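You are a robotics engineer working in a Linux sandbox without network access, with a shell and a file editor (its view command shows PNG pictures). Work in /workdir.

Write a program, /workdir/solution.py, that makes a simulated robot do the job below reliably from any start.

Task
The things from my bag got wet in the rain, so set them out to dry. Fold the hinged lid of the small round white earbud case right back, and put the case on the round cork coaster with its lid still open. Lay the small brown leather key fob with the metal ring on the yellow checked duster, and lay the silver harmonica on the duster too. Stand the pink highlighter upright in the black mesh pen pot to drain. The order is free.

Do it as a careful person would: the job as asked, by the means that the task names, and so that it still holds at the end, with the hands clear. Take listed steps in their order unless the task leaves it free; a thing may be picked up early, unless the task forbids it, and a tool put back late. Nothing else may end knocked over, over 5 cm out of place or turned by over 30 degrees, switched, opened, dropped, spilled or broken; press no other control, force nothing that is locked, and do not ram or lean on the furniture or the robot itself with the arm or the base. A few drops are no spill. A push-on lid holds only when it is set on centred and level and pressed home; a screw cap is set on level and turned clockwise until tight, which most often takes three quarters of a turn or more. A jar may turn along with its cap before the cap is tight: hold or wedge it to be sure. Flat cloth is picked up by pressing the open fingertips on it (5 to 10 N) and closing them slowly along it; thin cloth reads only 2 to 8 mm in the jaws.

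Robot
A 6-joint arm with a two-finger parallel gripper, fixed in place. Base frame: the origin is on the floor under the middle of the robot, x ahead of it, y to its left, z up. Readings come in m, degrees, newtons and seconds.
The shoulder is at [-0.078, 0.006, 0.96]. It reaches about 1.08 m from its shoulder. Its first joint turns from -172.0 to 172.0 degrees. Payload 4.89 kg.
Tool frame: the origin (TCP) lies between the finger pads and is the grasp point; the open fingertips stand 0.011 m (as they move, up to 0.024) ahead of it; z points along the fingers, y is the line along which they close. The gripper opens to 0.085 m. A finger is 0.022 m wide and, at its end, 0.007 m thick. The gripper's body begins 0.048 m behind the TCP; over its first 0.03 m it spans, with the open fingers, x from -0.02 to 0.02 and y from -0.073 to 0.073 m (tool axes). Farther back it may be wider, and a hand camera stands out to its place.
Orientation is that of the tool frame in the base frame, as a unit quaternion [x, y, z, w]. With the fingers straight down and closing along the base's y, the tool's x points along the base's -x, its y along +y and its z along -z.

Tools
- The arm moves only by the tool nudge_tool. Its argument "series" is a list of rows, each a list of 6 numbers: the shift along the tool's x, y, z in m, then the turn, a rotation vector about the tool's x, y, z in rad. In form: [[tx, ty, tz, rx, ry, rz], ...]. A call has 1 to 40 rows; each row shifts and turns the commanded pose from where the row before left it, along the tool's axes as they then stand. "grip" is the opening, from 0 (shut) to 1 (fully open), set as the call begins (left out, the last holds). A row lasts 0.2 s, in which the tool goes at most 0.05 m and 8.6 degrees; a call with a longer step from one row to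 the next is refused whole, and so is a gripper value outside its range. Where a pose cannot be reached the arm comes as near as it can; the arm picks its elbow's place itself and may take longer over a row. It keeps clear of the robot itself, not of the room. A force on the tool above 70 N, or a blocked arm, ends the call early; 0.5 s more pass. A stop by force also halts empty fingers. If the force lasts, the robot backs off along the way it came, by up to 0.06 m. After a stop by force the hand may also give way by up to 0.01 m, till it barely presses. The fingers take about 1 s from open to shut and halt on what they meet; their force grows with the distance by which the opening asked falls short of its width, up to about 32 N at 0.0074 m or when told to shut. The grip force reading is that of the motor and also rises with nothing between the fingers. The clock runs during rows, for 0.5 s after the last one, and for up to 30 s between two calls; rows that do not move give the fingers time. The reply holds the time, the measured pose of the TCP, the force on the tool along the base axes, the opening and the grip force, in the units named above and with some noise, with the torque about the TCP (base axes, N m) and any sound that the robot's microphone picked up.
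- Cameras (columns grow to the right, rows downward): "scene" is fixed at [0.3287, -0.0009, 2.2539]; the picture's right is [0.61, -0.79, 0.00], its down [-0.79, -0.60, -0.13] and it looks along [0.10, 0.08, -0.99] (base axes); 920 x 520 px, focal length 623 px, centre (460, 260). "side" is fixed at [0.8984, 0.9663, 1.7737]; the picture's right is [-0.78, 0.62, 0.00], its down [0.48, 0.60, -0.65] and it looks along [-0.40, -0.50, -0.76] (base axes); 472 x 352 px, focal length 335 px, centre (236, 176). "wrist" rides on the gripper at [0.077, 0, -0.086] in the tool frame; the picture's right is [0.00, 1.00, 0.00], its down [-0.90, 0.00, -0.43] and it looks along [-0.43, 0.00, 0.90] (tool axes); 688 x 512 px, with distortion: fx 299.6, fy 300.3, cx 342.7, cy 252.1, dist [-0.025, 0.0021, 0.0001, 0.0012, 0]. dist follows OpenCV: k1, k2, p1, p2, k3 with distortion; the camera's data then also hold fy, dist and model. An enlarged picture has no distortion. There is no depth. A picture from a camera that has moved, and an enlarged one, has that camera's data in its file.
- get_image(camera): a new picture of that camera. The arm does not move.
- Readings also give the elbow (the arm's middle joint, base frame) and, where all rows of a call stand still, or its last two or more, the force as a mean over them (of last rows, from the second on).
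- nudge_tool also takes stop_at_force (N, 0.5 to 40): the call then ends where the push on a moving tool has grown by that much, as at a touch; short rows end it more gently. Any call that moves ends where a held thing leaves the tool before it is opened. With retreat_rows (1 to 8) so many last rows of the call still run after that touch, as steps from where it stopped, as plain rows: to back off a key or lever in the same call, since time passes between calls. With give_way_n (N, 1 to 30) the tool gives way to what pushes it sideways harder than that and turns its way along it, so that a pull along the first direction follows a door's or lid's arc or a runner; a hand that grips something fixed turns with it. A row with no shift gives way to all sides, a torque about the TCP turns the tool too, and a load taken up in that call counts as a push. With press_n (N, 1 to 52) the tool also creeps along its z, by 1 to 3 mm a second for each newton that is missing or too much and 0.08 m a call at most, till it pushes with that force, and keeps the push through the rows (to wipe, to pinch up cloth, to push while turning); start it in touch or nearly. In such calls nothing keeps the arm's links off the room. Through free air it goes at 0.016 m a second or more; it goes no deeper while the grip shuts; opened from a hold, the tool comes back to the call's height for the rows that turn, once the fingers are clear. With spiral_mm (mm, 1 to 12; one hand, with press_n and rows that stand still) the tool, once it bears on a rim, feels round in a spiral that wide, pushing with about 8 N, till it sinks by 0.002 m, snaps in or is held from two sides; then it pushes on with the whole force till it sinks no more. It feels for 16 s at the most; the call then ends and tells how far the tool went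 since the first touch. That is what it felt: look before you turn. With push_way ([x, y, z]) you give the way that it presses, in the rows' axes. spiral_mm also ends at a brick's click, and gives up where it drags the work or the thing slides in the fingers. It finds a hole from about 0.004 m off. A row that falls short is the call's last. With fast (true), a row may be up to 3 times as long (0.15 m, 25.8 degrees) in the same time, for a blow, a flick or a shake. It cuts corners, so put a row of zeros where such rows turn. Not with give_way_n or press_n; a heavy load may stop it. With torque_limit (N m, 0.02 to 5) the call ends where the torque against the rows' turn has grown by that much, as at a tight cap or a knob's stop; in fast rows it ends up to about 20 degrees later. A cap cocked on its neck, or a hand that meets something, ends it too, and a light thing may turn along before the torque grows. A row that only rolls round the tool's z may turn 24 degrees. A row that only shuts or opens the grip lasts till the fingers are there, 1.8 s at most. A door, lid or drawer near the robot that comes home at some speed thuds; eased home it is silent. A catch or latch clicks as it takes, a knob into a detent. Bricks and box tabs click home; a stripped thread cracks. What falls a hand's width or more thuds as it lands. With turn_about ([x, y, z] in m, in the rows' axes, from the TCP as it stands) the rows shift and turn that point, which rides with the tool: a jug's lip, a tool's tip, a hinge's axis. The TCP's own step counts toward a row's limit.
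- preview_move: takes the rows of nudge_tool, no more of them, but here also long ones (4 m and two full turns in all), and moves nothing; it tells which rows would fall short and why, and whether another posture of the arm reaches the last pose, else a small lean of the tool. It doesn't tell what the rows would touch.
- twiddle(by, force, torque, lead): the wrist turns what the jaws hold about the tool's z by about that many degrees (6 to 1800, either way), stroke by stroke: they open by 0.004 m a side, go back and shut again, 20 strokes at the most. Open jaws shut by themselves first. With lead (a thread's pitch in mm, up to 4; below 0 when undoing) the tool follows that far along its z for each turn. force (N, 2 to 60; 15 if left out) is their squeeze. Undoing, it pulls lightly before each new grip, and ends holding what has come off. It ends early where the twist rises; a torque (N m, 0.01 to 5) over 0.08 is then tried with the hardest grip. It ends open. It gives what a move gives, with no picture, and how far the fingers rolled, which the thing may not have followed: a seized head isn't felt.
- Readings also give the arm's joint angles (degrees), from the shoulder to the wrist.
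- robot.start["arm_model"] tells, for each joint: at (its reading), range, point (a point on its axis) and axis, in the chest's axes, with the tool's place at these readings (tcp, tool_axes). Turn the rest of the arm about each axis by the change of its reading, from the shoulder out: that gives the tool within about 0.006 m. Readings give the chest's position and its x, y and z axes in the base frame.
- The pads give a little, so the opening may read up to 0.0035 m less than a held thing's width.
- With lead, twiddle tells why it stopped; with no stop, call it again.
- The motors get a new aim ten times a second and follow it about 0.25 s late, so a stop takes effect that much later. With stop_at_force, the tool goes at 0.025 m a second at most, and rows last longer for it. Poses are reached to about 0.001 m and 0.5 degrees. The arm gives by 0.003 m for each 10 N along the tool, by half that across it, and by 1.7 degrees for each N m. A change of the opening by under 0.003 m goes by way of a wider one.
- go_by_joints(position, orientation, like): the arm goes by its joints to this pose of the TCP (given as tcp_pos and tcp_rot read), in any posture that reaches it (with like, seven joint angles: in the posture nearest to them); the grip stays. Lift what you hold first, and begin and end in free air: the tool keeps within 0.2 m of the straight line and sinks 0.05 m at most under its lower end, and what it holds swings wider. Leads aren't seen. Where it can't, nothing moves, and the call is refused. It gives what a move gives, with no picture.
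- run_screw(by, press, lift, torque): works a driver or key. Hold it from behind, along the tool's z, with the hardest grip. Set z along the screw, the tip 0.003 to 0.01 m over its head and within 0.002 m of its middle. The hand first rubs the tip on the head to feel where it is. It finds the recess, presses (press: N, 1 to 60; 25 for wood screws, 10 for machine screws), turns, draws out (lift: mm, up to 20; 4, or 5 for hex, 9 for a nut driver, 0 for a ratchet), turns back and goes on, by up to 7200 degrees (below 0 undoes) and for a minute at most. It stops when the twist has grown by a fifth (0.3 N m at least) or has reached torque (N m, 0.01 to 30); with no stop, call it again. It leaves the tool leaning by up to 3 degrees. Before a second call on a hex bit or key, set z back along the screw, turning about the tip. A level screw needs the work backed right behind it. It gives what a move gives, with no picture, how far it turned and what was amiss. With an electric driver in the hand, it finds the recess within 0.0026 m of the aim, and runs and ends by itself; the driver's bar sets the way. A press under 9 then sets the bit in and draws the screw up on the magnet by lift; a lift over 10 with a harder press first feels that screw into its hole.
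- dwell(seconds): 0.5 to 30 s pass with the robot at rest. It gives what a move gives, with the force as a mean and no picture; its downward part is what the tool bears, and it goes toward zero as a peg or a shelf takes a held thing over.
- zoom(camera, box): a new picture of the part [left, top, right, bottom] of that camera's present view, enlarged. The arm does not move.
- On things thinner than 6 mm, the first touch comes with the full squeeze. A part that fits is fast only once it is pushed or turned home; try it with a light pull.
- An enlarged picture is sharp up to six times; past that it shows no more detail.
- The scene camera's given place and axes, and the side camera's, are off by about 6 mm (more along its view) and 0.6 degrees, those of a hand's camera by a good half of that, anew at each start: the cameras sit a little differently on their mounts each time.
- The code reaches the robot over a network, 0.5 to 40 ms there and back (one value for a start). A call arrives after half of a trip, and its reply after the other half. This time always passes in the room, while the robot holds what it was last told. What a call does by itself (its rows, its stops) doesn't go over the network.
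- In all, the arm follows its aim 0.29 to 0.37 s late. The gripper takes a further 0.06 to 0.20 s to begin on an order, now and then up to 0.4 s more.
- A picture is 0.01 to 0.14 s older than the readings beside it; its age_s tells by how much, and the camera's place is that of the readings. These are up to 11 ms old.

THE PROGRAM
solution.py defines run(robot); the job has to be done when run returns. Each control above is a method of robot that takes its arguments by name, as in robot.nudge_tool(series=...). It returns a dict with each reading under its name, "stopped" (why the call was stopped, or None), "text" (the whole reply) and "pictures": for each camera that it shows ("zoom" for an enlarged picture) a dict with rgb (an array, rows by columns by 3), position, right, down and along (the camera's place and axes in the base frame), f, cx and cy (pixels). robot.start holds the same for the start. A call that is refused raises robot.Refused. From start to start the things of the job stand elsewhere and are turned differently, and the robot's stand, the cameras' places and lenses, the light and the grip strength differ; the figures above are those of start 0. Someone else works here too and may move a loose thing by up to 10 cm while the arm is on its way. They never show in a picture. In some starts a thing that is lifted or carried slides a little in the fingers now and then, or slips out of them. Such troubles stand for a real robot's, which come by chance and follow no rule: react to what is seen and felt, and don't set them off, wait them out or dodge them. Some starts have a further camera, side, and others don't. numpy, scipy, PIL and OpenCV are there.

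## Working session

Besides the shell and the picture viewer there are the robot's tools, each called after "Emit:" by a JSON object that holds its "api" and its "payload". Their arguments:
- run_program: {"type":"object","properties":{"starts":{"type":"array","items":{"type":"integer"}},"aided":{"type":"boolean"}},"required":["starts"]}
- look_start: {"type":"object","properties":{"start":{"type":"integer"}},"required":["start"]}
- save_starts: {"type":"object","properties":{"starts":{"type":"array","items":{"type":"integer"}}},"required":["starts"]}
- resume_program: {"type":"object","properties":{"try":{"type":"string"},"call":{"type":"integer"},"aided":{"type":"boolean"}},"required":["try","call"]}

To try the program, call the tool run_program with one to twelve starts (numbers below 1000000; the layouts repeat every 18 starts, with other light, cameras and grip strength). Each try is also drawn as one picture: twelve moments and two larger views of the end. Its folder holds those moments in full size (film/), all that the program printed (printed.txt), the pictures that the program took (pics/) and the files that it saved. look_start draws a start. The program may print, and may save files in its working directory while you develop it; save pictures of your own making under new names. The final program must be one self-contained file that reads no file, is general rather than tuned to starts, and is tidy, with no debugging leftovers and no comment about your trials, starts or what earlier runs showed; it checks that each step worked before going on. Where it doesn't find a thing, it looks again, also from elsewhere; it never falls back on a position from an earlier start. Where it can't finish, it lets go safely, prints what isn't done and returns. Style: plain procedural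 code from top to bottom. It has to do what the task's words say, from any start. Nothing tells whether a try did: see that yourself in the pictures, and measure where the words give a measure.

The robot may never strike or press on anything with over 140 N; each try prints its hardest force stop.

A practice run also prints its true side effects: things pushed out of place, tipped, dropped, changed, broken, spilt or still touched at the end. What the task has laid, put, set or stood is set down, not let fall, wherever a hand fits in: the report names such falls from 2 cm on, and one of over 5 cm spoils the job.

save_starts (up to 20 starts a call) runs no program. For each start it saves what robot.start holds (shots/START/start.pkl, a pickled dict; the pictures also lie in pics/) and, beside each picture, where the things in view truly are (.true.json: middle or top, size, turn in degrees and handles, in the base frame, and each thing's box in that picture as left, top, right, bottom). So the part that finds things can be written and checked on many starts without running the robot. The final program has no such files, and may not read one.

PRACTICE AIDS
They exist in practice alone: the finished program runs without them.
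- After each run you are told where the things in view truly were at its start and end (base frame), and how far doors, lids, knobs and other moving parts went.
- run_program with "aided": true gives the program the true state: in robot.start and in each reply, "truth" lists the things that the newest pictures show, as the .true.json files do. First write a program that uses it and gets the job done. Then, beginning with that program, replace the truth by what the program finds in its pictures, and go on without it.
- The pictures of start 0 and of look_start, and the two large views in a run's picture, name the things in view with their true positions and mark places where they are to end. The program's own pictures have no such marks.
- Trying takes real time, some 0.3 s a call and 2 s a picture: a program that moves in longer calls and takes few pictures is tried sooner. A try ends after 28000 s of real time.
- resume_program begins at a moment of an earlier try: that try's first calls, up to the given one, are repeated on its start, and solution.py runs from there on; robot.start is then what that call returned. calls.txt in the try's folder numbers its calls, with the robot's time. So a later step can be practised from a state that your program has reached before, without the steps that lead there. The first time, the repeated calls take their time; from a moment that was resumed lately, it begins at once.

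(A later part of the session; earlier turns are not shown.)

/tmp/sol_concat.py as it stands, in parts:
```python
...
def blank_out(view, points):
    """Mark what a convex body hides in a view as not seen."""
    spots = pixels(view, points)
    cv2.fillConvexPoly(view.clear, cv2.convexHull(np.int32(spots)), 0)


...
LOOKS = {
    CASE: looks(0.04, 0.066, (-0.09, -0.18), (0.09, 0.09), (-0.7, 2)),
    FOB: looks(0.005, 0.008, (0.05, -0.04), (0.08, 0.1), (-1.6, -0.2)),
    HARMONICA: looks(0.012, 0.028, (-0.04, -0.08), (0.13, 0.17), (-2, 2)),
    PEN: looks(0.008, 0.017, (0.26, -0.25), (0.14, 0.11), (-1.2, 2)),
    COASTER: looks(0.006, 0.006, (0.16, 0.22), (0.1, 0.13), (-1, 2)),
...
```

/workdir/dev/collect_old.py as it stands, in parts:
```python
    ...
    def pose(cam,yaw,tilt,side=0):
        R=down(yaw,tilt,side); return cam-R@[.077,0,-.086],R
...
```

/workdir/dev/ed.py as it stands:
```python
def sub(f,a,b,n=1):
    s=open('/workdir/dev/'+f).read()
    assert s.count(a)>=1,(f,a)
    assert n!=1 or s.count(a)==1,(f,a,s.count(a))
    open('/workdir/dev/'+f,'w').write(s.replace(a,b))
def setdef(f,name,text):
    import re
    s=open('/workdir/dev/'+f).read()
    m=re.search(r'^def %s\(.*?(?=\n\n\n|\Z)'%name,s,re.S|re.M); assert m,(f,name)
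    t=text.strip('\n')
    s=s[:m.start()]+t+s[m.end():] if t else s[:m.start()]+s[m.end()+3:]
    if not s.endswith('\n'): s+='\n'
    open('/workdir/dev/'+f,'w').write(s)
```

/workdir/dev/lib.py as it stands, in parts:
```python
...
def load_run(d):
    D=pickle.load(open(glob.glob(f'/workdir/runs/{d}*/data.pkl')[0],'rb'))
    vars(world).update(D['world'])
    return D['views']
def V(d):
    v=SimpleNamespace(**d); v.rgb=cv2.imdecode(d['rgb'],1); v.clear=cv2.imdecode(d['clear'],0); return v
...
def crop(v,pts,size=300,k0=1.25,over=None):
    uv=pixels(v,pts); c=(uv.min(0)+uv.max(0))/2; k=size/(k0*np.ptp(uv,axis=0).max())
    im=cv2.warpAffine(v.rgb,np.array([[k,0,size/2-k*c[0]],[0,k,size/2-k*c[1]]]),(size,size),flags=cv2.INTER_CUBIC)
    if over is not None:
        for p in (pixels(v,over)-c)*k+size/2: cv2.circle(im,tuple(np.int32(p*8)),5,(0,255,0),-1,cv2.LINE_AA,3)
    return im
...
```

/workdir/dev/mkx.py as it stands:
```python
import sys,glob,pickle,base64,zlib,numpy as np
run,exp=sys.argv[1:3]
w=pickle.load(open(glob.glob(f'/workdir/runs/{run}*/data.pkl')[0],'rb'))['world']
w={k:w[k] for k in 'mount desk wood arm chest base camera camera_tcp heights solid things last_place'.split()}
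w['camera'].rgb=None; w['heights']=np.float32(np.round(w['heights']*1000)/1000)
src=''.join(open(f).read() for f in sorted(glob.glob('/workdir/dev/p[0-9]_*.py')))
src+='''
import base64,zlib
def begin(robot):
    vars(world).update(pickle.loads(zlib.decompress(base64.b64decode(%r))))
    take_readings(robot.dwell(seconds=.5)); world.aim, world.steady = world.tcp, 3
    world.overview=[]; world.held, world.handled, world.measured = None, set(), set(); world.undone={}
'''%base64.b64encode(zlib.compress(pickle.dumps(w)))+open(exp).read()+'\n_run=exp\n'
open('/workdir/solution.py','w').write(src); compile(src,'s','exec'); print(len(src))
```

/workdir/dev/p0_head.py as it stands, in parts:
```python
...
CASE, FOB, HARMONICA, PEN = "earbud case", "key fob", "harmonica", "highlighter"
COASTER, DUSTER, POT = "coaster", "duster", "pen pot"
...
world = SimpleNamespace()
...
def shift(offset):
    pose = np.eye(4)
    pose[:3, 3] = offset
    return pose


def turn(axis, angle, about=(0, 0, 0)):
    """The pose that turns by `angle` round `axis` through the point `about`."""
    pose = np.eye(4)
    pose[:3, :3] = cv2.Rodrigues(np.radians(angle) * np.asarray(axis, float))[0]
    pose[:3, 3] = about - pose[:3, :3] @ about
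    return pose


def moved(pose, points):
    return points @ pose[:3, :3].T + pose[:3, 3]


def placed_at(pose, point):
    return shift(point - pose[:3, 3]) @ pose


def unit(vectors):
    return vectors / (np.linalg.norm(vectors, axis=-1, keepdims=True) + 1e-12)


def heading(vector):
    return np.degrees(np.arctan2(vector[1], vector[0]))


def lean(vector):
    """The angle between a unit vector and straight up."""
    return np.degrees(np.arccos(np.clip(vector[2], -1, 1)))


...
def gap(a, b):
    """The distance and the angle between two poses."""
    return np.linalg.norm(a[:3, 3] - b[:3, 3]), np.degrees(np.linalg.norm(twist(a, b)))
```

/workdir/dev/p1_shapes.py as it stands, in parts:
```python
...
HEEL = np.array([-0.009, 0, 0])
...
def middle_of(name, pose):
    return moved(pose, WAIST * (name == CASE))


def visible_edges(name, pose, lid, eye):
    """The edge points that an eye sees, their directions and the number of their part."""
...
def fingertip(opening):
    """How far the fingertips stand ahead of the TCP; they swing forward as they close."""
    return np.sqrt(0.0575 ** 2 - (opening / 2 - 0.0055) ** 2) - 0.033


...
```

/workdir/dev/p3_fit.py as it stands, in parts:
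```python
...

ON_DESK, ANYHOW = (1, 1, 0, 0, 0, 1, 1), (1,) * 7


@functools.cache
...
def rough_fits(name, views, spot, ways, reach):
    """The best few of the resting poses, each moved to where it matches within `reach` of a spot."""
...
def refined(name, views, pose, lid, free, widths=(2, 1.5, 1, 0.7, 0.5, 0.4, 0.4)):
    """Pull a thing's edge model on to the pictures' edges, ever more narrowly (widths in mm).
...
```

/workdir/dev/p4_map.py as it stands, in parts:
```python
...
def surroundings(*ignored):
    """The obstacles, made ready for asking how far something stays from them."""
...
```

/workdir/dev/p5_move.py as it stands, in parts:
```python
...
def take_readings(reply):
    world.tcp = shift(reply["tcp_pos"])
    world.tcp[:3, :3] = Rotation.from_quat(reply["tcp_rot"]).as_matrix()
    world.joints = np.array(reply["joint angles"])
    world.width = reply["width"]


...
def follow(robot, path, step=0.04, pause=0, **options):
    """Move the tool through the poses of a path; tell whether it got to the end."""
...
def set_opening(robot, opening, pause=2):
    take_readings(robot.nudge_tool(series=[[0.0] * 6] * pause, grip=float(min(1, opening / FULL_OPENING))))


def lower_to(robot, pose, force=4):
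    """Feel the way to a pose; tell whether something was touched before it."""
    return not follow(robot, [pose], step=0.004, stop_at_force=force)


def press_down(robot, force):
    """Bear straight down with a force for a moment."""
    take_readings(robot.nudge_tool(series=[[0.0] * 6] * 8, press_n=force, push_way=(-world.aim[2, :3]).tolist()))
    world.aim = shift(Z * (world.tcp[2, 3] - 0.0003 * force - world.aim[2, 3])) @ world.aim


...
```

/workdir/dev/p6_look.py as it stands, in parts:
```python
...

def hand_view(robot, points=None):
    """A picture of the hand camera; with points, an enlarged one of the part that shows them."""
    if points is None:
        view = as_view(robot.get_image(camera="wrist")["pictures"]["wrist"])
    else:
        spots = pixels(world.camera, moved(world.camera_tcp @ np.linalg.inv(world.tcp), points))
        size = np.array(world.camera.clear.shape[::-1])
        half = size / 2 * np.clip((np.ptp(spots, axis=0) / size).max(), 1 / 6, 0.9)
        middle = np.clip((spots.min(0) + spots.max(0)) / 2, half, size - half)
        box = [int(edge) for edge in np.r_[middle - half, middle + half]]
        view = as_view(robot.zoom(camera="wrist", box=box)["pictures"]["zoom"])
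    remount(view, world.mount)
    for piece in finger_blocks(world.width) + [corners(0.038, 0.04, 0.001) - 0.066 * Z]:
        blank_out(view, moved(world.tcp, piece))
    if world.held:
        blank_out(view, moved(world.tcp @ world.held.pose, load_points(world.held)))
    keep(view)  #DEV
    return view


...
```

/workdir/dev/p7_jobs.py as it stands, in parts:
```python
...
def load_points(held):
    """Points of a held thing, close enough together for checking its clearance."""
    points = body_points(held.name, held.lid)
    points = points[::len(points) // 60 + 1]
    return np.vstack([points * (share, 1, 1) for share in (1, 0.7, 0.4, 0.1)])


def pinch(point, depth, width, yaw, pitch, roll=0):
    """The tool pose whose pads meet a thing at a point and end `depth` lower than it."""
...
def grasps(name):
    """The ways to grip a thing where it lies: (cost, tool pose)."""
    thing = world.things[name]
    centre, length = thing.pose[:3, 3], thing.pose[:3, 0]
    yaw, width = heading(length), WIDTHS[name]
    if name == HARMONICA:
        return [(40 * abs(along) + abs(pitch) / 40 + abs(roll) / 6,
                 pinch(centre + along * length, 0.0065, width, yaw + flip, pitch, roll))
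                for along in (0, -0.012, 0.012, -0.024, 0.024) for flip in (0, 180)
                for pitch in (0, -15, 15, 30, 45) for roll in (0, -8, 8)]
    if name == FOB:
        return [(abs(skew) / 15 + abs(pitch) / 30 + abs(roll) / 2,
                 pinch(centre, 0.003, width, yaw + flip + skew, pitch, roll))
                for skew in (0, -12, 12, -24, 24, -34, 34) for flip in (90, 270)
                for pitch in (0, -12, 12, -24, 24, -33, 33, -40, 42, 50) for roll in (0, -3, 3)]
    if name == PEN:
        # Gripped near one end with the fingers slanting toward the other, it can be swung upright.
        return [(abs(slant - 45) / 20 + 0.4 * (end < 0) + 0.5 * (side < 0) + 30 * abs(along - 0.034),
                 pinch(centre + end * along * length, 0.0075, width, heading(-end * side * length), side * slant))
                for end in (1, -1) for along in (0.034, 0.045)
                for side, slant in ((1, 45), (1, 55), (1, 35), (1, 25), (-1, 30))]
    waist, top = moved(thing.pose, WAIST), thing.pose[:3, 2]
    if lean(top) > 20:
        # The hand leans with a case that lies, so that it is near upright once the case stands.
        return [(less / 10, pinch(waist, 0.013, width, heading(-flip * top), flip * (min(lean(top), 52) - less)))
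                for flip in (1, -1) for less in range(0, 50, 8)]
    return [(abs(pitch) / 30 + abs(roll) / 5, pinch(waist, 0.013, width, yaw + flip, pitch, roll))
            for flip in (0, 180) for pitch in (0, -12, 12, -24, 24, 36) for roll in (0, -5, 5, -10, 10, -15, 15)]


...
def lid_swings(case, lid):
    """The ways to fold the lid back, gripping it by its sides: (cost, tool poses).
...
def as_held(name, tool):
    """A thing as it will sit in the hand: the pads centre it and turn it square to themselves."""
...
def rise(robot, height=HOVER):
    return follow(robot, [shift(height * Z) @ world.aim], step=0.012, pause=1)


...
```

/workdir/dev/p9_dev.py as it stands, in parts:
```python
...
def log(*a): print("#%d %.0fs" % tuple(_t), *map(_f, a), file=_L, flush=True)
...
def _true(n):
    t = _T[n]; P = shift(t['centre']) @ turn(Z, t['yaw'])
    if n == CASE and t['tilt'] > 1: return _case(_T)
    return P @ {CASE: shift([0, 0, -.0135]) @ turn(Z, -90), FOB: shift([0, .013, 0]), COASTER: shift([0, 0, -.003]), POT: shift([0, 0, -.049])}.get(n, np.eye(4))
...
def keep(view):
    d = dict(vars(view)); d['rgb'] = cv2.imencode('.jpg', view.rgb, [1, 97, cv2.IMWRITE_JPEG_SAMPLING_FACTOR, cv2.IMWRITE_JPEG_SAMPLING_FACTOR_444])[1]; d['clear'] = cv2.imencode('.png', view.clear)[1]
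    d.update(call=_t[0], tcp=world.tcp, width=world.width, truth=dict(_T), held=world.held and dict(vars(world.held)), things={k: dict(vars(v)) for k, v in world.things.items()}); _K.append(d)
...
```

```bash
cd /workdir/dev && grep -E "s (V[0-9]|F[0-9]|lean) " ../runs/014_start40/log.txt | cut -d' ' -f3- | sed -E 's/^(F[0-9] t [0-9]+ l [0-9.]+).*/=> \1/; s/ aim.*//' | paste -sd' ' | sed 's/ V\([0-9]\)/\nV\1/g'
```

```text
lean 49.11
V0 t 0 l 104.8 z 0.769 w 0.0346 f [-0.8, -0.3, 5.8] => F0 t 1 l 104.8
V1 t 1 l 105 z 0.769 w 0.0364 f [0.3, -0.7, 9.5] => F1 t 53 l 104.9
V2 t 0 l 105 z 0.77 w 0.0369 f [-0.3, -0.1, 2.4] => F2 t 0 l 105
V0 t 1 l 105 z 0.77 w 0.0371 f [0.7, -0.2, 2.9] => F0 t 49 l 105
V1 t 1 l 104.9 z 0.769 w 0.037 f [0.2, -0.1, 6.5] => F1 t 0 l 104.9
V2 t 3 l 105 z 0.77 w 0.0349 f [1.6, -0.4, -0.2] => F2 t 49 l 105
V0 t 2 l 105 z 0.77 w 0.037 f [-0.2, 0.6, 5.1] => F0 t 49 l 105
V1 t 1 l 105 z 0.769 w 0.0367 f [0.2, 0.8, 8.0] => F1 t 49 l 105
V2 t 0 l 105 z 0.77 w 0.0359 f [0.2, 0.0, 0.3] => F2 t 0 l 105
V0 t 2 l 105 z 0.77 w 0.037 f [0.1, -0.6, 2.3] => F0 t 49 l 105
V1 t 0 l 105 z 0.769 w 0.0366 f [0.7, 0.7, 8.0] => F1 t 0 l 105
V2 t 1 l 105 z 0.77 w 0.0358 f [0.0, -0.8, 2.2] => F2 t 49 l 105
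V0 t 1 l 105 z 0.77 w 0.037 f [0.2, 0.0, 2.0] => F0 t 0 l 105
V1 t 1 l 105 z 0.769 w 0.0364 f [-0.4, 0.5, 7.9] => F1 t 0 l 105
V2 t 0 l 105 z 0.769 w 0.0367 f [0.2, 0.0, 3.1] => F2 t 0 l 105
V0 t 0 l 105 z 0.769 w 0.0368 f [-0.5, 0.0, 4.4] => F0 t 49 l 105
V1 t 1 l 105 z 0.769 w 0.037 f [0.6, 0.1, 10.0] => F1 t 49 l 105
V2 t 1 l 105 z 0.77 w 0.0365 f [-0.6, 0.0, -0.7] => F2 t 0 l 105
V0 t 2 l 105 z 0.77 w 0.0371 f [-0.4, 0.0, 4.7] => F0 t 49 l 105
V1 t 1 l 105 z 0.769 w 0.0367 f [0.2, -1.2, 7.6] => F1 t 1 l 105
V2 t 0 l 105 z 0.769 w 0.0371 f [-0.5, 0.5, 3.0] => F2 t 0 l 105
V0 t 2 l 103.7 z 0.77 w 0.0348 f [-0.1, 0.3, 2.7] => F0 t 0 l 103.8
V1 t 1 l 104.3 z 0.769 w 0.0365 f [-0.3, 0.7, 9.7] => F1 t 49 l 104.5
V2 t 0 l 104.6 z 0.77 w 0.0362 f [-0.2, -0.9, 0.3] => F2 t 0 l 104.6
```

```bash
cd /workdir/dev && cat > x6.py <<'E'
def exp(robot):
    begin(robot); room=surroundings(CASE,COASTER) ; home=shift([.351,.460,.756])@turn(Z,-90); rng=np.random.default_rng(3)
    def tr(tag):
        r=robot.dwell(seconds=.5)
        robot.get_image(camera="wrist"); t=_T[CASE]; P=_true(CASE); log(tag,'t',t['tilt'],'l',_T[CASE+' lid']['now'],'w',world.width,'g',r['finger_force'],'f',r['wrist_force'][2],'z %.1f'%(r['tcp_pos'][2]*1000-780))
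        world.things[CASE]=SimpleNamespace(pose=P,lid=_T[CASE+' lid']['now']); return world.things[CASE]
    def go(T): follow(robot,[shift(.05*Z)@T,T],step=.025,pause=1,grip=.056/.085)
    c=tr('now'); c.pose[2,3]=.756; poses=lid_swings(c.pose,c.lid)[0][1]
    go(poses[0]); set_opening(robot,.042,1); set_opening(robot,.033,3); follow(robot,[shift(-.02*k/20*Y)@p for k,p in enumerate(poses)],pause=1); tr('swung'); set_opening(robot,.056,5)
    c=tr('now')
    for k in range(27):
        var=k%3
        if lean(c.pose[:3,2])<20:
            set_opening(robot,0,3); follow(robot,[shift(.003*Z)@c.pose@turn(-Y,14,HEEL)@np.linalg.inv(c.pose)@world.aim]); set_opening(robot,.056,6); c=tr('tip')
        rise(robot,.05)
        T=shift(rng.uniform(-.0015,.0015,3))@grasps(CASE)[1][1]
        go(T); set_opening(robot,.044,1)
        set_opening(robot,0,3); hd=as_held(CASE,world.tcp)
        e=rng.uniform(-3,3,2)*(.6,1)
        T=home@turn(X,e[0])@turn(Y,e[1])@np.linalg.inv(hd.pose); follow(robot,[shift(.015*Z)@world.aim,shift(.015*Z)@T,shift(.006*Z)@T]); t=lower_to(robot,shift(-.008*Z)@T,3)
        w=world.width
        if var<2:
            press_down(robot,5); set_opening(robot,w-(.002,.0012)[var],3); press_down(robot,(7,4)[var])
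        else:
            press_down(robot,20)
            take_readings(robot.nudge_tool(series=[[0.0]*6]*12,press_n=20,give_way_n=1,push_way=(-world.aim[2,:3]).tolist())); world.aim=world.tcp
            press_down(robot,3)
        tr('V%d %.0f %.0f'%(var,*e))
        set_opening(robot,w+.005,4); set_opening(robot,.054,4); c=tr('F%d'%var); world.aim=world.tcp if var==2 else placed_at(world.aim,world.tcp[:3,3])
E
python3 mkx.py 007_start40 x6.py
```

```text
174003
```

Emit:
{"api": "resume_program", "payload": {"try": "007_start40", "call": 333, "aided": true}}

```text
start 40: the program crashed; ended at 604 s after 95 calls; force stops 0; side effects: earbud case is still touched; picture: runs/015_start40/film.png
truly, at the start (base frame, m): earbud case lid middle [0.148, 0.791, 0.796], turned to 29.7 degrees (shut 0.0, open 105.0); earbud case middle [0.154, 0.789, 0.767], turned 74.0 degrees; coaster middle [0.351, 0.476, 0.753], turned 159.0 degrees; key fob middle [0.315, 0.77, 0.756], turned -139.0 degrees; duster middle [0.449, 0.275, 0.751], its own corners [[0.338, 0.155, 0.751], [0.553, 0.16, 0.753], [0.551, 0.379, 0.753], [0.336, 0.375, 0.752]], 100% lying open; harmonica middle [0.56, 0.631, 0.76], turned 10.0 degrees; highlighter middle [0.441, 0.635, 0.758], turned -101.0 degrees; pen pot middle [0.68, 0.583, 0.799], turned 65.0 degrees
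truly, at the end (base frame, m): earbud case lid middle [0.376, 0.497, 0.777], turned to 96.9 degrees (shut 0.0, open 105.0); earbud case middle [0.344, 0.47, 0.771], turned -32.0 degrees; coaster middle [0.351, 0.477, 0.753], turned 159.0 degrees; key fob middle [0.45, 0.246, 0.754], turned 180.0 degrees; duster middle [0.449, 0.275, 0.751], its own corners [[0.338, 0.155, 0.751], [0.553, 0.16, 0.753], [0.551, 0.379, 0.753], [0.336, 0.375, 0.752]], 100% lying open; harmonica middle [0.447, 0.315, 0.761], turned 0.0 degrees; highlighter middle [0.678, 0.584, 0.815], turned -39.0 degrees; pen pot middle [0.679, 0.583, 0.799], turned 65.0 degrees; aa battery middle [0.602, 0.2, 0.757], turned 70.0 degrees; mixer middle [0.72, 0.36, 0.772], turned -90.0 degrees; aa battery middle [0.633, 0.188, 0.757], turned 95.0 degrees; memory stick middle [0.674, 0.675, 0.754], turned 20.0 degrees; computer mouse middle [0.4, 0.89, 0.772], turned 8.0 degrees
truly, parts that move: earbud case lid turns from 0 (shut) to 105 (open) degrees: 29.7 at the start, 28.8 to 105 on the way, 96.9 at the end; microphone fader slides from 0 (shut) to 60 (open) mm: 0 at the start, 0 to 0 on the way, 0 at the end; keyboard fader slides from 0 (shut) to 60 (open) mm: 0 at the start, 0 to 0 on the way, 0 at the end; computer fader slides from 0 (shut) to 60 (open) mm: 0 at the start, 0 to 0 on the way, 0 at the end; main fader slides from 0 (shut) to 60 (open) mm: 0 at the start, 0 to 0 on the way, 0 at the end; microphone gain knob turns from -135 (shut) to 135 (open) degrees: -135 at the start, -135 to -135 on the way, -135 at the end; keyboard gain knob turns from -135 (shut) to 135 (open) degrees: -135 at the start, -135 to -135 on the way, -135 at the end; computer gain knob turns from -135 (shut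) to 135 (open) degrees: -135 at the start, -135 to -135 on the way, -135 at the end
Traceback (most recent call last):
  File "solution.py", line 1517, in run
    try: _run(_Proxy(robot))
         ~~~~^^^^^^^^^^^^^^^
  File "solution.py", line 1553, in exp
    press_down(robot,5); set_opening(robot,w-(.002,.0012)[var],3); press_down(robot,(7,4)[var])
                         ~~~~~~~~~~~^^^^^^^^^^^^^^^^^^^^^^^^^^^^^
  File "solution.py", line 744, in set_opening
    take_readings(robot.nudge_tool(series=[[0.0] * 6] * pause, grip=float(min(1, opening / FULL_OPENING))))
                  ~~~~~~~~~~~~~~~~^^^^^^^^^^^^^^^^^^^^^^^^^^^^^^^^^^^^^^^^^^^^^^^^^^^^^^^^^^^^^^^^^^^^^^^^
  File "solution.py", line 1513, in call
    return s.note(getattr(s.r, k)(**kw))
                  ~~~~~~~~~~~~~~~^^^^^^
Refused: -0.014117647058823526 is not a number from 0 to 1
```

```bash
cd /workdir/dev && cat > vf.sh <<'E'
grep -hE "s (V[0-9]|F[0-9]) " ../runs/$1*/log.txt | cut -d' ' -f3- | sed -E 's/^(F[0-9] t [0-9]+).*/=> \1/; s/ aim.*//' | paste -sd' ' | sed 's/ V\([0-9]\)/\nV\1/g' | sort -s -k1,1
E
sh vf.sh 015
```

```text
V0 0 -2 t 0 l 104.9 w 0.0365 g 2.3 f 1.5 z 3.5 => F0 t 0
V0 1 -1 t 0 l 105 w 0.0439 g 0.3 f -0.7 z 2.7 => F0 t 0
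V1 1 -2 t 49 l 104.9 w 0.0359 g 0.5 f 2.3 z 0.3 => F1 t 49
V2 0 1 t 1 l 105 w 0.0348 g 26.1 f 0.9 z 6.2 => F2 t 0
```

```bash
cd /workdir/dev && grep -v MOVED ../runs/015_start40/log.txt | cut -c1-150 | tail -22; tail -22 ../runs/015_start40/calls.txt | cut -c1-220
```

```text
#3 468s now t 0 l 29.5 w 0.0849 g 0 f 0 z 275.7
#9 480s swung t 9 l 105 w 0.0382 g 10.1 f 0.2 z 28.5
#12 483s now t 49 l 104.7 w 0.0559 g 0 f 0.8 z 28.5
#18 493s short stopped in row 4: the force on the tool changed by as much as was asked; the commanded pose now lies on the row's line, as far along as
#23 500s V0 0 -2 t 0 l 104.9 w 0.0365 g 2.3 f 1.5 z 3.5
#27 504s F0 t 0 l 104.9 w 0.0538 g 0 f 0.3 z 3.4
#32 510s tip t 49 l 104.9 w 0.056 g 0.1 f 0.9 z 8.5
#38 522s short stopped in row 3: the force on the tool changed by as much as was asked; the commanded pose now lies on the row's line, as far along as
#43 529s V1 1 -2 t 49 l 104.9 w 0.0359 g 0.5 f 2.3 z 0.3
#47 533s F1 t 49 l 104.9 w 0.0541 g 0 f -1 z -0.4
#53 544s short stopped in row 4: the force on the tool changed by as much as was asked; the commanded pose now lies on the row's line, as far along as
#58 552s V2 0 1 t 1 l 105 w 0.0348 g 26.1 f 0.9 z 6.2
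#62 557s F2 t 0 l 105 w 0.0549 g 0 f 0.6 z 5.4
#67 563s tip t 53 l 105 w 0.0568 g 0 f 0.4 z 10.5
#73 574s short stopped in row 4: the force on the tool changed by as much as was asked; the commanded pose now lies on the row's line, as far along as
#78 581s V0 1 -1 t 0 l 105 w 0.0439 g 0.3 f -0.7 z 2.7
#82 586s F0 t 0 l 105 w 0.0546 g 0.1 f -0.3 z 2.7
#87 592s tip t 49 l 105 w 0.0564 g 0 f -0.2 z 8.2
#92 601s short None True 0.01183 0.688 [-0.3, 0.9, 25.9] []
#93 602s short stopped in row 2: the force on the tool changed by as much as was asked; the commanded pose now lies on the row's line, as far along as
#95 604s cpu 1.498 undone {} {'harmonica': ([0.447, 0.315, 0.761], 0), 'key fob': ([0.45, 0.246, 0.754], 1), 'highlighter': ([0.678, 0.584, 0.815], 90
406 574.0 s nudge_tool
407 576.2 s nudge_tool
408 577.9 s nudge_tool
409 580.3 s nudge_tool
410 581.3 s dwell
411 581.3 s get_image
412 582.9 s nudge_tool
413 584.8 s nudge_tool
414 585.8 s dwell
415 585.8 s get_image
416 587.4 s nudge_tool
417 588.4 s nudge_tool
418 590.6 s nudge_tool
419 591.6 s dwell
420 591.6 s get_image
421 593.5 s nudge_tool
422 596.1 s nudge_tool
423 597.1 s nudge_tool
424 598.7 s nudge_tool
425 601.1 s nudge_tool
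426 602.1 s nudge_tool
427 604.3 s nudge_tool
```

```bash
cd /workdir/runs/015_start40 && ls pics | grep png | tr '\n' ' '; grep MOVED log.txt | tail -7 | cut -c1-130; python3 - <<'E'
import glob,cv2,numpy as np
fs=sorted(glob.glob('pics/*wrist*.png'))[-6:]
cv2.imwrite('/tmp/a.png',np.vstack([np.hstack([cv2.imread(f)[130:450,150:540] for f in fs[i:i+3]]) for i in (0,3)]))
E
```

```text
367_zoom.png 370_wrist.png 376_wrist.png 379_wrist.png 391_wrist.png 395_wrist.png 400_wrist.png 412_wrist.png 416_wrist.png 428_wrist.png 432_wrist.png 437_wrist.png 449_wrist.png 453_wrist.png 458_wrist.png #52 543s MOVED earbud case [0.353, 0.476, 0.772] -4 [0.35, 0.459, 0.776] -1 2 last seen 51 tcp [0.3556,0.4907,0.7871]
#53 544s MOVED earbud case [0.35, 0.459, 0.776] -1 [0.351, 0.46, 0.77] -1 1 last seen 52 tcp [0.3495,0.4566,0.7974]
#65 562s MOVED earbud case [0.35, 0.462, 0.775] 11 [0.356, 0.473, 0.771] 21 53 last seen 64 tcp [0.3486,0.464,0.7904]
#72 573s MOVED earbud case [0.357, 0.472, 0.771] 21 [0.351, 0.46, 0.775] 0 1 last seen 71 tcp [0.3568,0.487,0.7879]
#85 591s MOVED earbud case [0.352, 0.465, 0.774] -10 [0.356, 0.472, 0.772] -5 49 last seen 84 tcp [0.3497,0.4637,0.7882]
#92 601s MOVED earbud case [0.354, 0.472, 0.772] -5 [0.349, 0.461, 0.771] -1 55 last seen 91 tcp [0.3573,0.4887,0.7876]
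#93 602s MOVED earbud case [0.349, 0.461, 0.771] -1 [0.346, 0.469, 0.771] -37 68 last seen 92 tcp [0.3521,0.459,0.8099]
```

View /tmp/a.png

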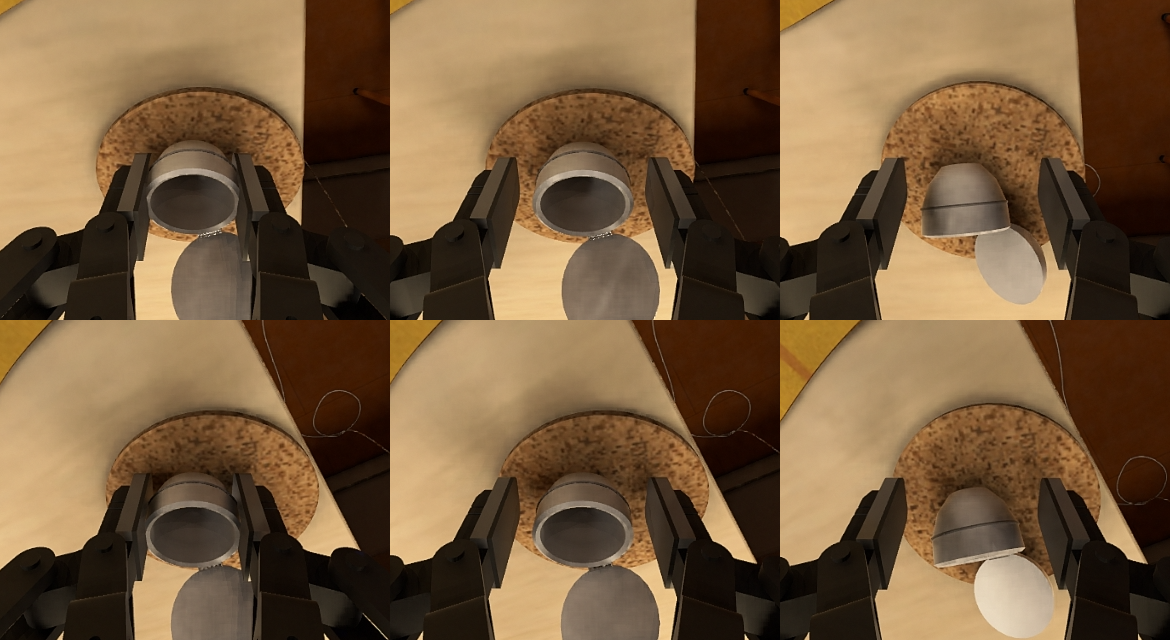

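```bash
cd /workdir/dev && cat > e1.py <<'E'
from ed import *
sub('p7_jobs.py','''        # The hand leans with a case that lies, so that it is near upright once the case stands.
        return [(less / 10, pinch(waist, 0.013, width, heading(-flip * top), flip * (min(lean(top), 52) - less)))
                for flip in (1, -1) for less in range(0, 50, 8)]
''','''        # The hand leans part of the way with a case that lies: clear of the lid, and able to stand it up.
        return [(abs(bias) / 15 + (flip < 0),
                 pinch(waist, 0.01, width, heading(-flip * top), flip * (0.64 * lean(top) + bias)))
                for flip in (1, -1) for bias in (0, -8, -16, -24, -32)]
''')
sub('x6.py','grasps(CASE)[1][1]','grasps(CASE)[0][1]')
sub('x6.py','''        if var<2:
            press_down(robot,5); set_opening(robot,w-(.002,.0012)[var],3); press_down(robot,(7,4)[var])
''','''        if w<.03: return
        if var==0: press_down(robot,9); press_down(robot,4)
        elif var==1:
            press_down(robot,5); set_opening(robot,w-.003,3); press_down(robot,7)
''')
sub('x6.py','range(27)','range(36)')
E
python3 e1.py; python3 mkx.py 007_start40 x6.py
```

```text
174118
```

Emit:
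{"api": "resume_program", "payload": {"try": "007_start40", "call": 333, "aided": true}}

```text
start 40: the program ran to its end; ended at 1427 s after 685 calls; force stops 0; side effects: none; picture: runs/016_start40/film.png
truly, at the start (base frame, m): earbud case lid middle [0.148, 0.791, 0.796], turned to 29.7 degrees (shut 0.0, open 105.0); earbud case middle [0.154, 0.789, 0.767], turned 74.0 degrees; coaster middle [0.351, 0.476, 0.753], turned 159.0 degrees; key fob middle [0.315, 0.77, 0.756], turned -139.0 degrees; duster middle [0.449, 0.275, 0.751], its own corners [[0.338, 0.155, 0.751], [0.553, 0.16, 0.753], [0.551, 0.379, 0.753], [0.336, 0.375, 0.752]], 100% lying open; harmonica middle [0.56, 0.631, 0.76], turned 10.0 degrees; highlighter middle [0.441, 0.635, 0.758], turned -101.0 degrees; pen pot middle [0.68, 0.583, 0.799], turned 65.0 degrees
truly, at the end (base frame, m): earbud case lid middle [0.351, 0.458, 0.79], turned to -0.0 degrees (shut 0.0, open 105.0); earbud case middle [0.351, 0.458, 0.77], turned 1.0 degrees; coaster middle [0.359, 0.477, 0.753], turned 162.0 degrees; key fob middle [0.45, 0.246, 0.754], turned 180.0 degrees; duster middle [0.449, 0.275, 0.751], its own corners [[0.338, 0.155, 0.751], [0.553, 0.16, 0.753], [0.551, 0.379, 0.753], [0.336, 0.375, 0.752]], 100% lying open; harmonica middle [0.447, 0.315, 0.761], turned 0.0 degrees; highlighter middle [0.678, 0.584, 0.815], turned -39.0 degrees; pen pot middle [0.679, 0.583, 0.799], turned 65.0 degrees; aa battery middle [0.602, 0.2, 0.757], turned 70.0 degrees; mixer middle [0.72, 0.36, 0.772], turned -90.0 degrees; aa battery middle [0.633, 0.188, 0.757], turned 95.0 degrees; memory stick middle [0.674, 0.675, 0.754], turned 20.0 degrees; computer mouse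 middle [0.4, 0.89, 0.772], turned 8.0 degrees
truly, parts that move: earbud case lid turns from 0 (shut) to 105 (open) degrees: 29.7 at the start, -0 to 105 on the way, -0 at the end; microphone fader slides from 0 (shut) to 60 (open) mm: 0 at the start, 0 to 0 on the way, 0 at the end; keyboard fader slides from 0 (shut) to 60 (open) mm: 0 at the start, 0 to 0 on the way, 0 at the end; computer fader slides from 0 (shut) to 60 (open) mm: 0 at the start, 0 to 0 on the way, 0 at the end; main fader slides from 0 (shut) to 60 (open) mm: 0 at the start, 0 to 0 on the way, 0 at the end; microphone gain knob turns from -135 (shut) to 135 (open) degrees: -135 at the start, -135 to -135 on the way, -135 at the end; keyboard gain knob turns from -135 (shut) to 135 (open) degrees: -135 at the start, -135 to -135 on the way, -135 at the end; computer gain knob turns from -135 (shut) to 135 (open) degrees: -135 at the start, -135 to -135 on the way, -135 at the end
```

```bash
cd /workdir/dev && sh vf.sh 016
```

```text
V0 0 -2 t 3 l 105 w 0.0371 g 24.3 f 2.6 z 11.2 => F0 t 49
V0 1 -1 t 1 l 105 w 0.037 g 26.1 f 5 z 11.9 => F0 t 0
V0 2 -2 t 2 l 105 w 0.0363 g 25.4 f 4.8 z 12.0 => F0 t 49
V0 1 -1 t 1 l 105 w 0.0372 g 25.4 f 4.3 z 12.2 => F0 t 0
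V0 0 3 t 0 l 105 w 0.036 g 26 f 3.5 z 12.5 => F0 t 0
V0 -1 2 t 5 l 29.2 w 0.0351 g 25.4 f 3.3 z 7.1 => F0 t 0
V0 1 1 t 1 l -0 w 0.0375 g 25.9 f 3.4 z 6.5 => F0 t 0
V0 -0 -1 t 1 l -0 w 0.0378 g 25.7 f 5.1 z 8.6 => F0 t 0
V0 1 2 t 1 l -0 w 0.0376 g 25.5 f 3.8 z 8.6 => F0 t 0
V0 -1 0 t 1 l -0 w 0.0376 g 25.7 f 3.7 z 7.2 => F0 t 0
V0 -0 1 t 1 l -0 w 0.0374 g 26.1 f 2.4 z 4.6 => F0 t 0
V0 -0 2 t 0 l -0 w 0.0379 g 26.1 f 4.3 z 6.5 => F0 t 0
V1 1 -2 t 0 l 105 w 0.0349 g 1.8 f 1.9 z 8.2 => F1 t 0
V1 -1 2 t 0 l 105 w 0.0347 g 2.8 f 2.1 z 6.6 => F1 t 1
V1 1 -2 t 0 l 105 w 0.0347 g 2 f 2.5 z 5.2 => F1 t 53
V1 -1 2 t 0 l 105 w 0.0349 g 23.6 f 2.9 z 3.8 => F1 t 49
V1 2 1 t 0 l 105 w 0.0349 g 2.6 f 3.5 z 6.7 => F1 t 0
V1 1 3 t 0 l 10.2 w 0.0378 g 6.3 f 4.2 z 3.1 => F1 t 0
V1 -0 -2 t 0 l -0 w 0.0374 g 6.2 f 4.7 z 2.8 => F1 t 0
V1 -1 -0 t 0 l -0 w 0.0374 g 6.6 f 3.3 z 1.2 => F1 t 0
V1 -1 0 t 0 l -0 w 0.0376 g 6.1 f 4 z 3.3 => F1 t 0
V1 -1 3 t 0 l -0 w 0.0376 g 6.4 f 5 z 2.8 => F1 t 0
V1 0 2 t 0 l -0 w 0.0377 g 6 f 3.8 z 3.1 => F1 t 0
V1 -1 1 t 0 l -0 w 0.0377 g 6.8 f 3.8 z 2.9 => F1 t 0
V2 0 1 t 0 l 105 w 0.035 g 25.3 f 3.5 z 8.7 => F2 t 0
V2 -2 1 t 1 l 105 w 0.0347 g 25.8 f 2.4 z 10.5 => F2 t 0
V2 1 -0 t 0 l 105 w 0.035 g 25.6 f 3 z 12.7 => F2 t 0
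V2 0 -2 t 0 l 105 w 0.035 g 25.6 f 2.4 z 10.9 => F2 t 49
V2 1 -3 t 77 l 39.5 w 0.0349 g 25.8 f 4 z 10.9 => F2 t 77
V2 1 -3 t 0 l -0 w 0.0372 g 26 f 2.6 z -0.7 => F2 t 0
V2 -0 -3 t 0 l 0 w 0.0373 g 25.2 f 2.8 z -0.6 => F2 t 0
V2 0 1 t 0 l -0 w 0.0373 g 25.8 f 1.5 z -0.6 => F2 t 0
V2 -1 -0 t 0 l -0 w 0.0371 g 24.9 f 2.8 z -0.9 => F2 t 0
V2 -1 -2 t 0 l 0 w 0.0373 g 25.5 f 2.6 z -0.5 => F2 t 0
V2 1 3 t 0 l -0 w 0.0373 g 25.3 f 3.1 z -0.7 => F2 t 0
V2 -0 2 t 0 l -0 w 0.037 g 25.5 f 3.1 z -0.9 => F2 t 0
```

```bash
cd /workdir/runs/016_start40 && grep -B32 -A12 "t 77 l 39.5" log.txt | head -50 | cut -c1-150 | sed 's/: the force on the tool.*//; s/earbud case//'; python3 - <<'E'
import glob,cv2,numpy as np,re
L=[l for l in open('log.txt') if ' t ' in l and ' g ' in l]
fs=sorted(glob.glob('pics/*wrist*.png'),key=lambda f:int(re.findall(r'\d+',f)[0])); print(len(L),len(fs))
k=[i for i,l in enumerate(L) if 't 77' in l][0]; fs=fs[-len(L):][k-8:k+1]
cv2.imwrite('/tmp/a.png',np.vstack([np.hstack([cv2.imread(f)[200:450,180:510] for f in fs[i:i+3]]) for i in (0,3,6)]))
E
```

```text
#174 721s tip t 49 l 105 w 0.056 g 0.1 f 0 z 16.1
#179 730s MOVED  [0.347, 0.472, 0.772] 6 [0.35, 0.46, 0.775] 2 1 last seen 178 tcp [0.3435,0.4853,0.791]
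#180 732s short stopped in row 4
#184 737s V0 1 -1 t 1 l 105 w 0.0372 g 25.4 f 4.3 z 12.2
#188 742s F0 t 0 l 105 w 0.054 g 0.2 f -0.3 z 12.4
#193 748s tip t 49 l 105 w 0.0562 g 0 f 0.1 z 16.8
#198 757s MOVED  [0.349, 0.468, 0.772] -3 [0.351, 0.461, 0.775] 0 2 last seen 197 tcp [0.348,0.4796,0.7911]
#199 759s short stopped in row 4
#204 766s V1 -1 2 t 0 l 105 w 0.0349 g 23.6 f 2.9 z 3.8
#205 767s MOVED  [0.351, 0.461, 0.769] -11 [0.35, 0.476, 0.772] -23 49 last seen 204 tcp [0.353,0.4532,0.7839]
#208 770s F1 t 49 l 105 w 0.0549 g 0 f -0.4 z 3.0
#213 780s MOVED  [0.35, 0.477, 0.772] -24 [0.35, 0.462, 0.777] -2 3 last seen 212 tcp [0.3528,0.4892,0.793]
#214 781s MOVED  [0.35, 0.462, 0.777] -2 [0.351, 0.461, 0.77] -2 3 last seen 213 tcp [0.3513,0.4548,0.8006]
#214 781s short stopped in row 4
#219 790s V2 0 -2 t 0 l 105 w 0.035 g 25.6 f 2.4 z 10.9
#220 791s MOVED  [0.35, 0.461, 0.77] -12 [0.35, 0.476, 0.772] -24 49 last seen 219 tcp [0.3518,0.4538,0.7909]
#223 794s F2 t 49 l 105 w 0.054 g 0 f -0.5 z 9.9
#228 804s MOVED  [0.349, 0.477, 0.772] -24 [0.351, 0.461, 0.775] -3 3 last seen 227 tcp [0.3525,0.489,0.7936]
#229 806s short stopped in row 4
#233 811s V0 0 3 t 0 l 105 w 0.036 g 26 f 3.5 z 12.5
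#237 816s F0 t 0 l 105 w 0.054 g 0 f -0.4 z 10.5
#240 821s MOVED  [0.351, 0.466, 0.773] -10 [0.351, 0.482, 0.772] -10 49 last seen 239 tcp [0.3535,0.4613,0.7962]
#242 822s tip t 49 l 105 w 0.0559 g 0.1 f -0.2 z 17.4
#247 831s MOVED  [0.35, 0.483, 0.772] -10 [0.352, 0.46, 0.776] -3 3 last seen 246 tcp [0.3505,0.4963,0.7917]
#248 832s MOVED  [0.352, 0.46, 0.776] -3 [0.351, 0.461, 0.77] -3 3 last seen 247 tcp [0.3519,0.4537,0.8]
#248 832s short stopped in row 4
#253 839s V1 2 1 t 0 l 105 w 0.0349 g 2.6 f 3.5 z 6.7
#257 844s F1 t 0 l 105 w 0.0543 g 0 f -1 z 6.4
#260 849s MOVED  [0.352, 0.465, 0.774] -12 [0.351, 0.477, 0.772] -9 49 last seen 259 tcp [0.3536,0.4618,0.7921]
#262 850s tip t 49 l 105 w 0.0558 g 0 f 0.3 z 12.1
#267 859s MOVED  [0.351, 0.477, 0.772] -9 [0.35, 0.46, 0.771] -6 50 last seen 266 tcp [0.3515,0.4921,0.7916]
#268 860s short stopped in row 2
#273 869s V2 1 -3 t 77 l 39.5 w 0.0349 g 25.8 f 4 z 10.9
#277 873s F2 t 77 l 39.5 w 0.0539 g 0.1 f 1 z 9.8
#283 885s MOVED  [0.352, 0.459, 0.777] 2 [0.353, 0.459, 0.77] 2 5 last seen 282 tcp [0.3555,0.4492,0.7936]
#283 885s short stopped in row 4
#287 891s V0 -1 2 t 5 l 29.2 w 0.0351 g 25.4 f 3.3 z 7.1
#291 895s F0 t 0 l 28.6 w 0.0547 g 0 f -0.3 z 6.0
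#293 898s MOVED  [0.352, 0.459, 0.77] 3 [0.351, 0.463, 0.775] 4 15 last seen 292 tcp [0.3559,0.4489,0.7859]
#294 900s MOVED  [0.351, 0.463, 0.775] 4 [0.355, 0.462, 0.77] 1 0 last seen 293 tcp [0.3548,0.4571,0.7929]
#296 901s tip t 0 l 20.2 w 0.0563 g 0 f -0.3 z 13.1
#301 909s MOVED  [0.354, 0.462, 0.77] 1 [0.351, 0.459, 0.775] 0 3 last seen 300 tcp [0.3539,0.4621,0.7872]
#302 910s short stopped in row 3
#307 918s V1 1 3 t 0 l 10.2 w 0.0378 g 6.3 f 4.2 z 3.1
#311 922s F1 t 0 l 10.2 w 0.0539 g 0.1 f -0.5 z 3.2
#316 928s tip t 0 l 8.5 w 0.0564 g 0.1 f -0.4 z 6.3
104 104
```

View /tmp/a.png

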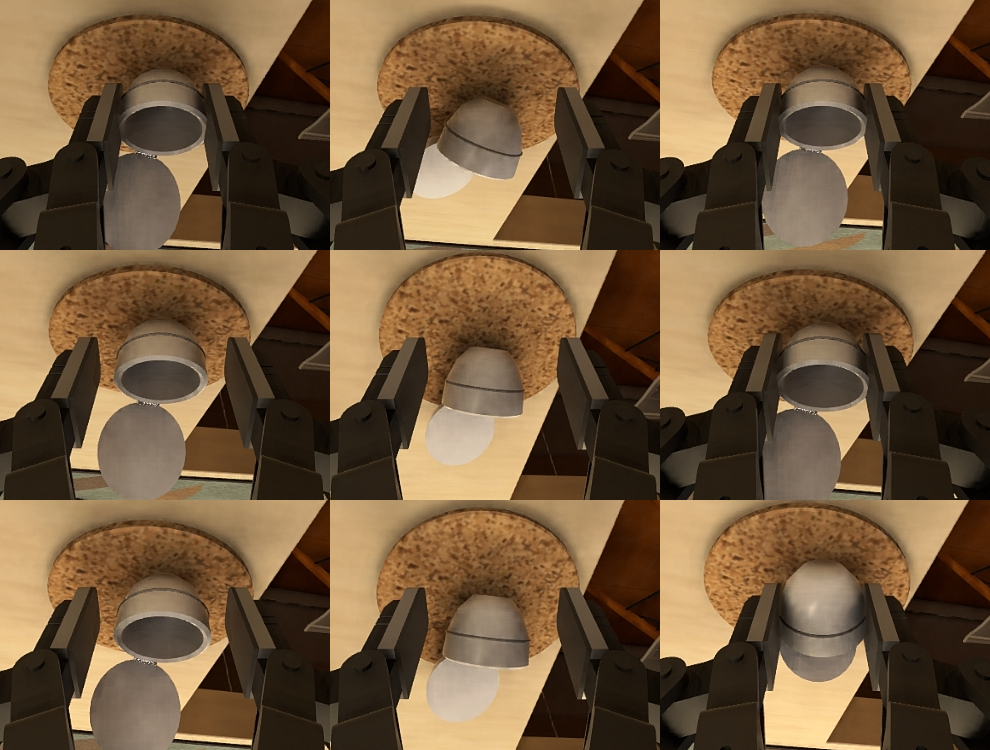

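```bash
cd /workdir/dev && cat > e1.py <<'E'
from ed import *
sub('p6_look.py','''    if world.held:
        blank_out(view, moved(world.tcp @ world.held.pose, load_points(world.held)))
    keep(view)''','''    if world.held and past_load:
        blank_out(view, moved(world.tcp @ world.held.pose, load_points(world.held)))
    keep(view)''')
sub('p6_look.py','def hand_view(robot, points=None):','def hand_view(robot, points=None, past_load=True):')
s=open('p6_look.py').read().rstrip('\n')+'''


def pivots(held):
    """The poses, in the tool's frame, into which a held thing may swing between the pads."""
    contact = Z * (fingertip(world.width) - 0.007)
    return np.array([turn(Y, angle, contact) @ held.pose for angle in range(-90, 91, 5)])


def fit_in_hand(view, held):
    """How a held thing sits in the tool's frame, from a picture of the hand camera."""
    # The search runs in a frame that has the thing at its origin and the camera straight above.
    middle = moved(world.tcp, Z * fingertip(world.width))
    up = unit(view.eye - middle)
    across = unit(np.cross(world.tcp[:3, 1], up))
    frame = shift(middle)
    frame[:3, :3] = np.c_[across, np.cross(up, across), up]
    frame = shift(Z * LOOKS[held.name].level) @ np.linalg.inv(frame)
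    view.eye, view.axes, tool = moved(frame, view.eye), frame[:3, :3] @ view.axes, frame @ world.tcp
    ways = [(poses, held.lid, 0.04) for poses in np.array_split(tool @ pivots(held), 12)]
    guesses = [(tool @ held.pose, held.lid, 0)] + rough_fits(held.name, [view], np.zeros(3), ways, 0.016)
    fits = [(refined(held.name, [view], pose, lid, BETWEEN_PADS[held.name == CASE]), doubt) for pose, lid, doubt in guesses]
    fit = max(fits, key=lambda entry: entry[0].score - entry[1])[0]
    fit.pose = np.linalg.inv(tool) @ fit.pose
    return fit


'''
open('p6_look.py','w').write(s)
sub('p3_fit.py','(1,) * 7\n','(1,) * 7\nBETWEEN_PADS = (1, 1, 1, 0, 1, 1, 1), ANYHOW\n')
E
python3 e1.py; cat > t6.py <<'E'
from lib import *
rng=np.random.default_rng(0); ims=[]
for run in sys.argv[1:]:
    D=load_run(run)
    for d in D:
        if d.get('tag') in('arrived','lifted','down'):
            h=SimpleNamespace(**d['held']); world.tcp=d['tcp']; world.width=d['width']; P=h.pose; out=''
            for k in range(3):
                if k: h.pose=shift(rng.uniform(-.006,.006,3)*(1,0,1))@turn(Y,rng.uniform(-40,40),Z*.016)@P
                t0=time.time(); f=fit_in_hand(V(d),h)
                out+=' | %.2f %4.1f %4.1f'%(f.score,1000*np.linalg.norm(middle_of(h.name,f.pose)-middle_of(h.name,P)),gap(f.pose,P)[1] if h.name not in(PEN,CASE) else np.degrees(np.arccos(min(1,f.pose[:3,2*(h.name==CASE)]@P[:3,2*(h.name==CASE)]))))
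                if k==0 and d['tag']=='arrived': v=V(d); e=visible_edges(h.name,world.tcp@f.pose,f.lid,v.eye)[0]; ims.append(crop(v,e,300,over=e))
            print(run[-2:],d['call'],'%12s %8s'%(h.name,d['tag']),out,'%.1fs'%(time.time()-t0))
ims=(ims*2)[:8]
cv2.imwrite('/tmp/a.png',np.vstack([np.hstack(ims[i:i+4]) for i in (0,4)])[...,::-1])
E
python3 t6.py 007_start39 007_start41 007_start36 | sort -k3,3 -s
```

```text
39 230      key fob   lifted  | 0.64  5.3  2.7 | 0.65  5.1  3.3 | 0.64  5.3  2.7 0.3s
39 233      key fob  arrived  | 0.70  3.2  7.7 | 0.70  3.2  7.7 | 0.70  3.2  7.7 0.3s
39 236      key fob     down  | 0.71  3.4  7.4 | 0.71  3.4  7.4 | 0.71  3.4  7.4 0.3s
41 313      key fob   lifted  | 0.67  3.4  2.8 | 0.67  3.4  2.8 | 0.67  3.4  2.8 0.3s
41 316      key fob  arrived  | 0.66  4.3  3.0 | 0.66  4.4  3.3 | 0.66  4.3  3.0 0.3s
41 319      key fob     down  | 0.66  4.6  3.8 | 0.66  4.6  3.8 | 0.66  4.7  3.8 0.3s
36 242      key fob   lifted  | 0.63  1.2  2.3 | 0.63  1.2  2.3 | 0.63  1.2  2.3 0.3s
36 245      key fob  arrived  | 0.64  0.2  2.2 | 0.64  0.2  2.2 | 0.65  0.3  2.2 0.3s
36 248      key fob     down  | 0.62  1.9  3.3 | 0.62  1.4  2.9 | 0.63  0.9  2.7 0.3s
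39 196    harmonica   lifted  | 0.73 10.9 21.6 | 0.72 10.9 21.9 | 0.68 25.2 29.3 0.2s
39 199    harmonica  arrived  | 0.81  1.4  2.4 | 0.81  1.3  1.8 | 0.78 14.4 28.0 0.2s
39 202    harmonica     down  | 0.71  6.1 31.2 | 0.78  7.0 15.9 | 0.81  3.0  9.9 0.2s
36 208    harmonica   lifted  | 0.72  7.3  9.9 | 0.72  7.2  9.7 | 0.71  7.0  9.5 0.2s
36 211    harmonica  arrived  | 0.70  0.9  1.5 | 0.73  3.9  6.1 | 0.73  4.0  6.1 0.2s
36 214    harmonica     down  | 0.73  1.2  2.2 | 0.73  1.2  2.2 | 0.73  1.2  2.3 0.2s
39 356  earbud case   lifted  | 0.76  2.7  2.1 | 0.77  2.7  2.1 | 0.77  2.6  2.1 0.6s
39 359  earbud case  arrived  | 0.81  3.9  5.3 | 0.80  3.3  3.5 | 0.81  3.9  5.3 0.6s
39 362  earbud case     down  | 0.80  3.0  2.4 | 0.80  2.4  1.8 | 0.79  2.9  2.2 0.6s
41 540  earbud case   lifted  | 0.84 10.2 19.4 | 0.84  6.3  7.3 | 0.84  6.3  7.1 0.6s
41 543  earbud case  arrived  | 0.84 10.5 18.6 | 0.84  6.3 11.9 | 0.84  7.8  8.9 0.6s
41 546  earbud case     down  | 0.84 10.2 19.5 | 0.84  7.1 15.3 | 0.84 10.5 20.1 0.6s
36 309  earbud case   lifted  | 0.80  4.8  2.3 | 0.80  4.8  2.3 | 0.81  4.8  2.2 0.6s
36 312  earbud case  arrived  | 0.80  8.3 11.9 | 0.81  8.5 12.1 | 0.80  8.3 12.0 0.6s
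36 315  earbud case     down  | 0.80  7.0  9.4 | 0.81  8.2 12.0 | 0.81  4.5  0.5 0.6s
39 323  highlighter   lifted  | 0.75  2.8  4.2 | 0.75  2.8  4.2 | 0.75  2.8  4.2 0.3s
39 326  highlighter  arrived  | 0.73  3.3  4.2 | 0.70  1.7  8.9 | 0.72  3.3  4.2 0.3s
39 329  highlighter     down  | 0.71 47.9 86.3 | 0.63 54.9 99.8 | 0.67 56.2 100.2 0.3s
41 347  highlighter   lifted  | 0.72  2.3  4.7 | 0.72  2.3  4.7 | 0.69  3.3  2.5 0.3s
41 350  highlighter  arrived  | 0.71  1.8  4.6 | 0.71  1.8  4.6 | 0.71  1.8  4.6 0.3s
41 353  highlighter     down  | 0.57  4.1  1.3 | 0.60 19.8 14.1 | 0.61 19.8 14.1 0.3s
36 276  highlighter   lifted  | 0.70  4.7  5.7 | 0.70  4.7  5.7 | 0.70  4.7  5.7 0.3s
36 279  highlighter  arrived  | 0.73  4.1  6.5 | 0.73  4.1  6.4 | 0.73  4.1  6.5 0.3s
36 282  highlighter     down  | 0.58  3.5  4.9 | 0.57  3.6  5.0 | 0.54  3.4 11.8 0.2s
```

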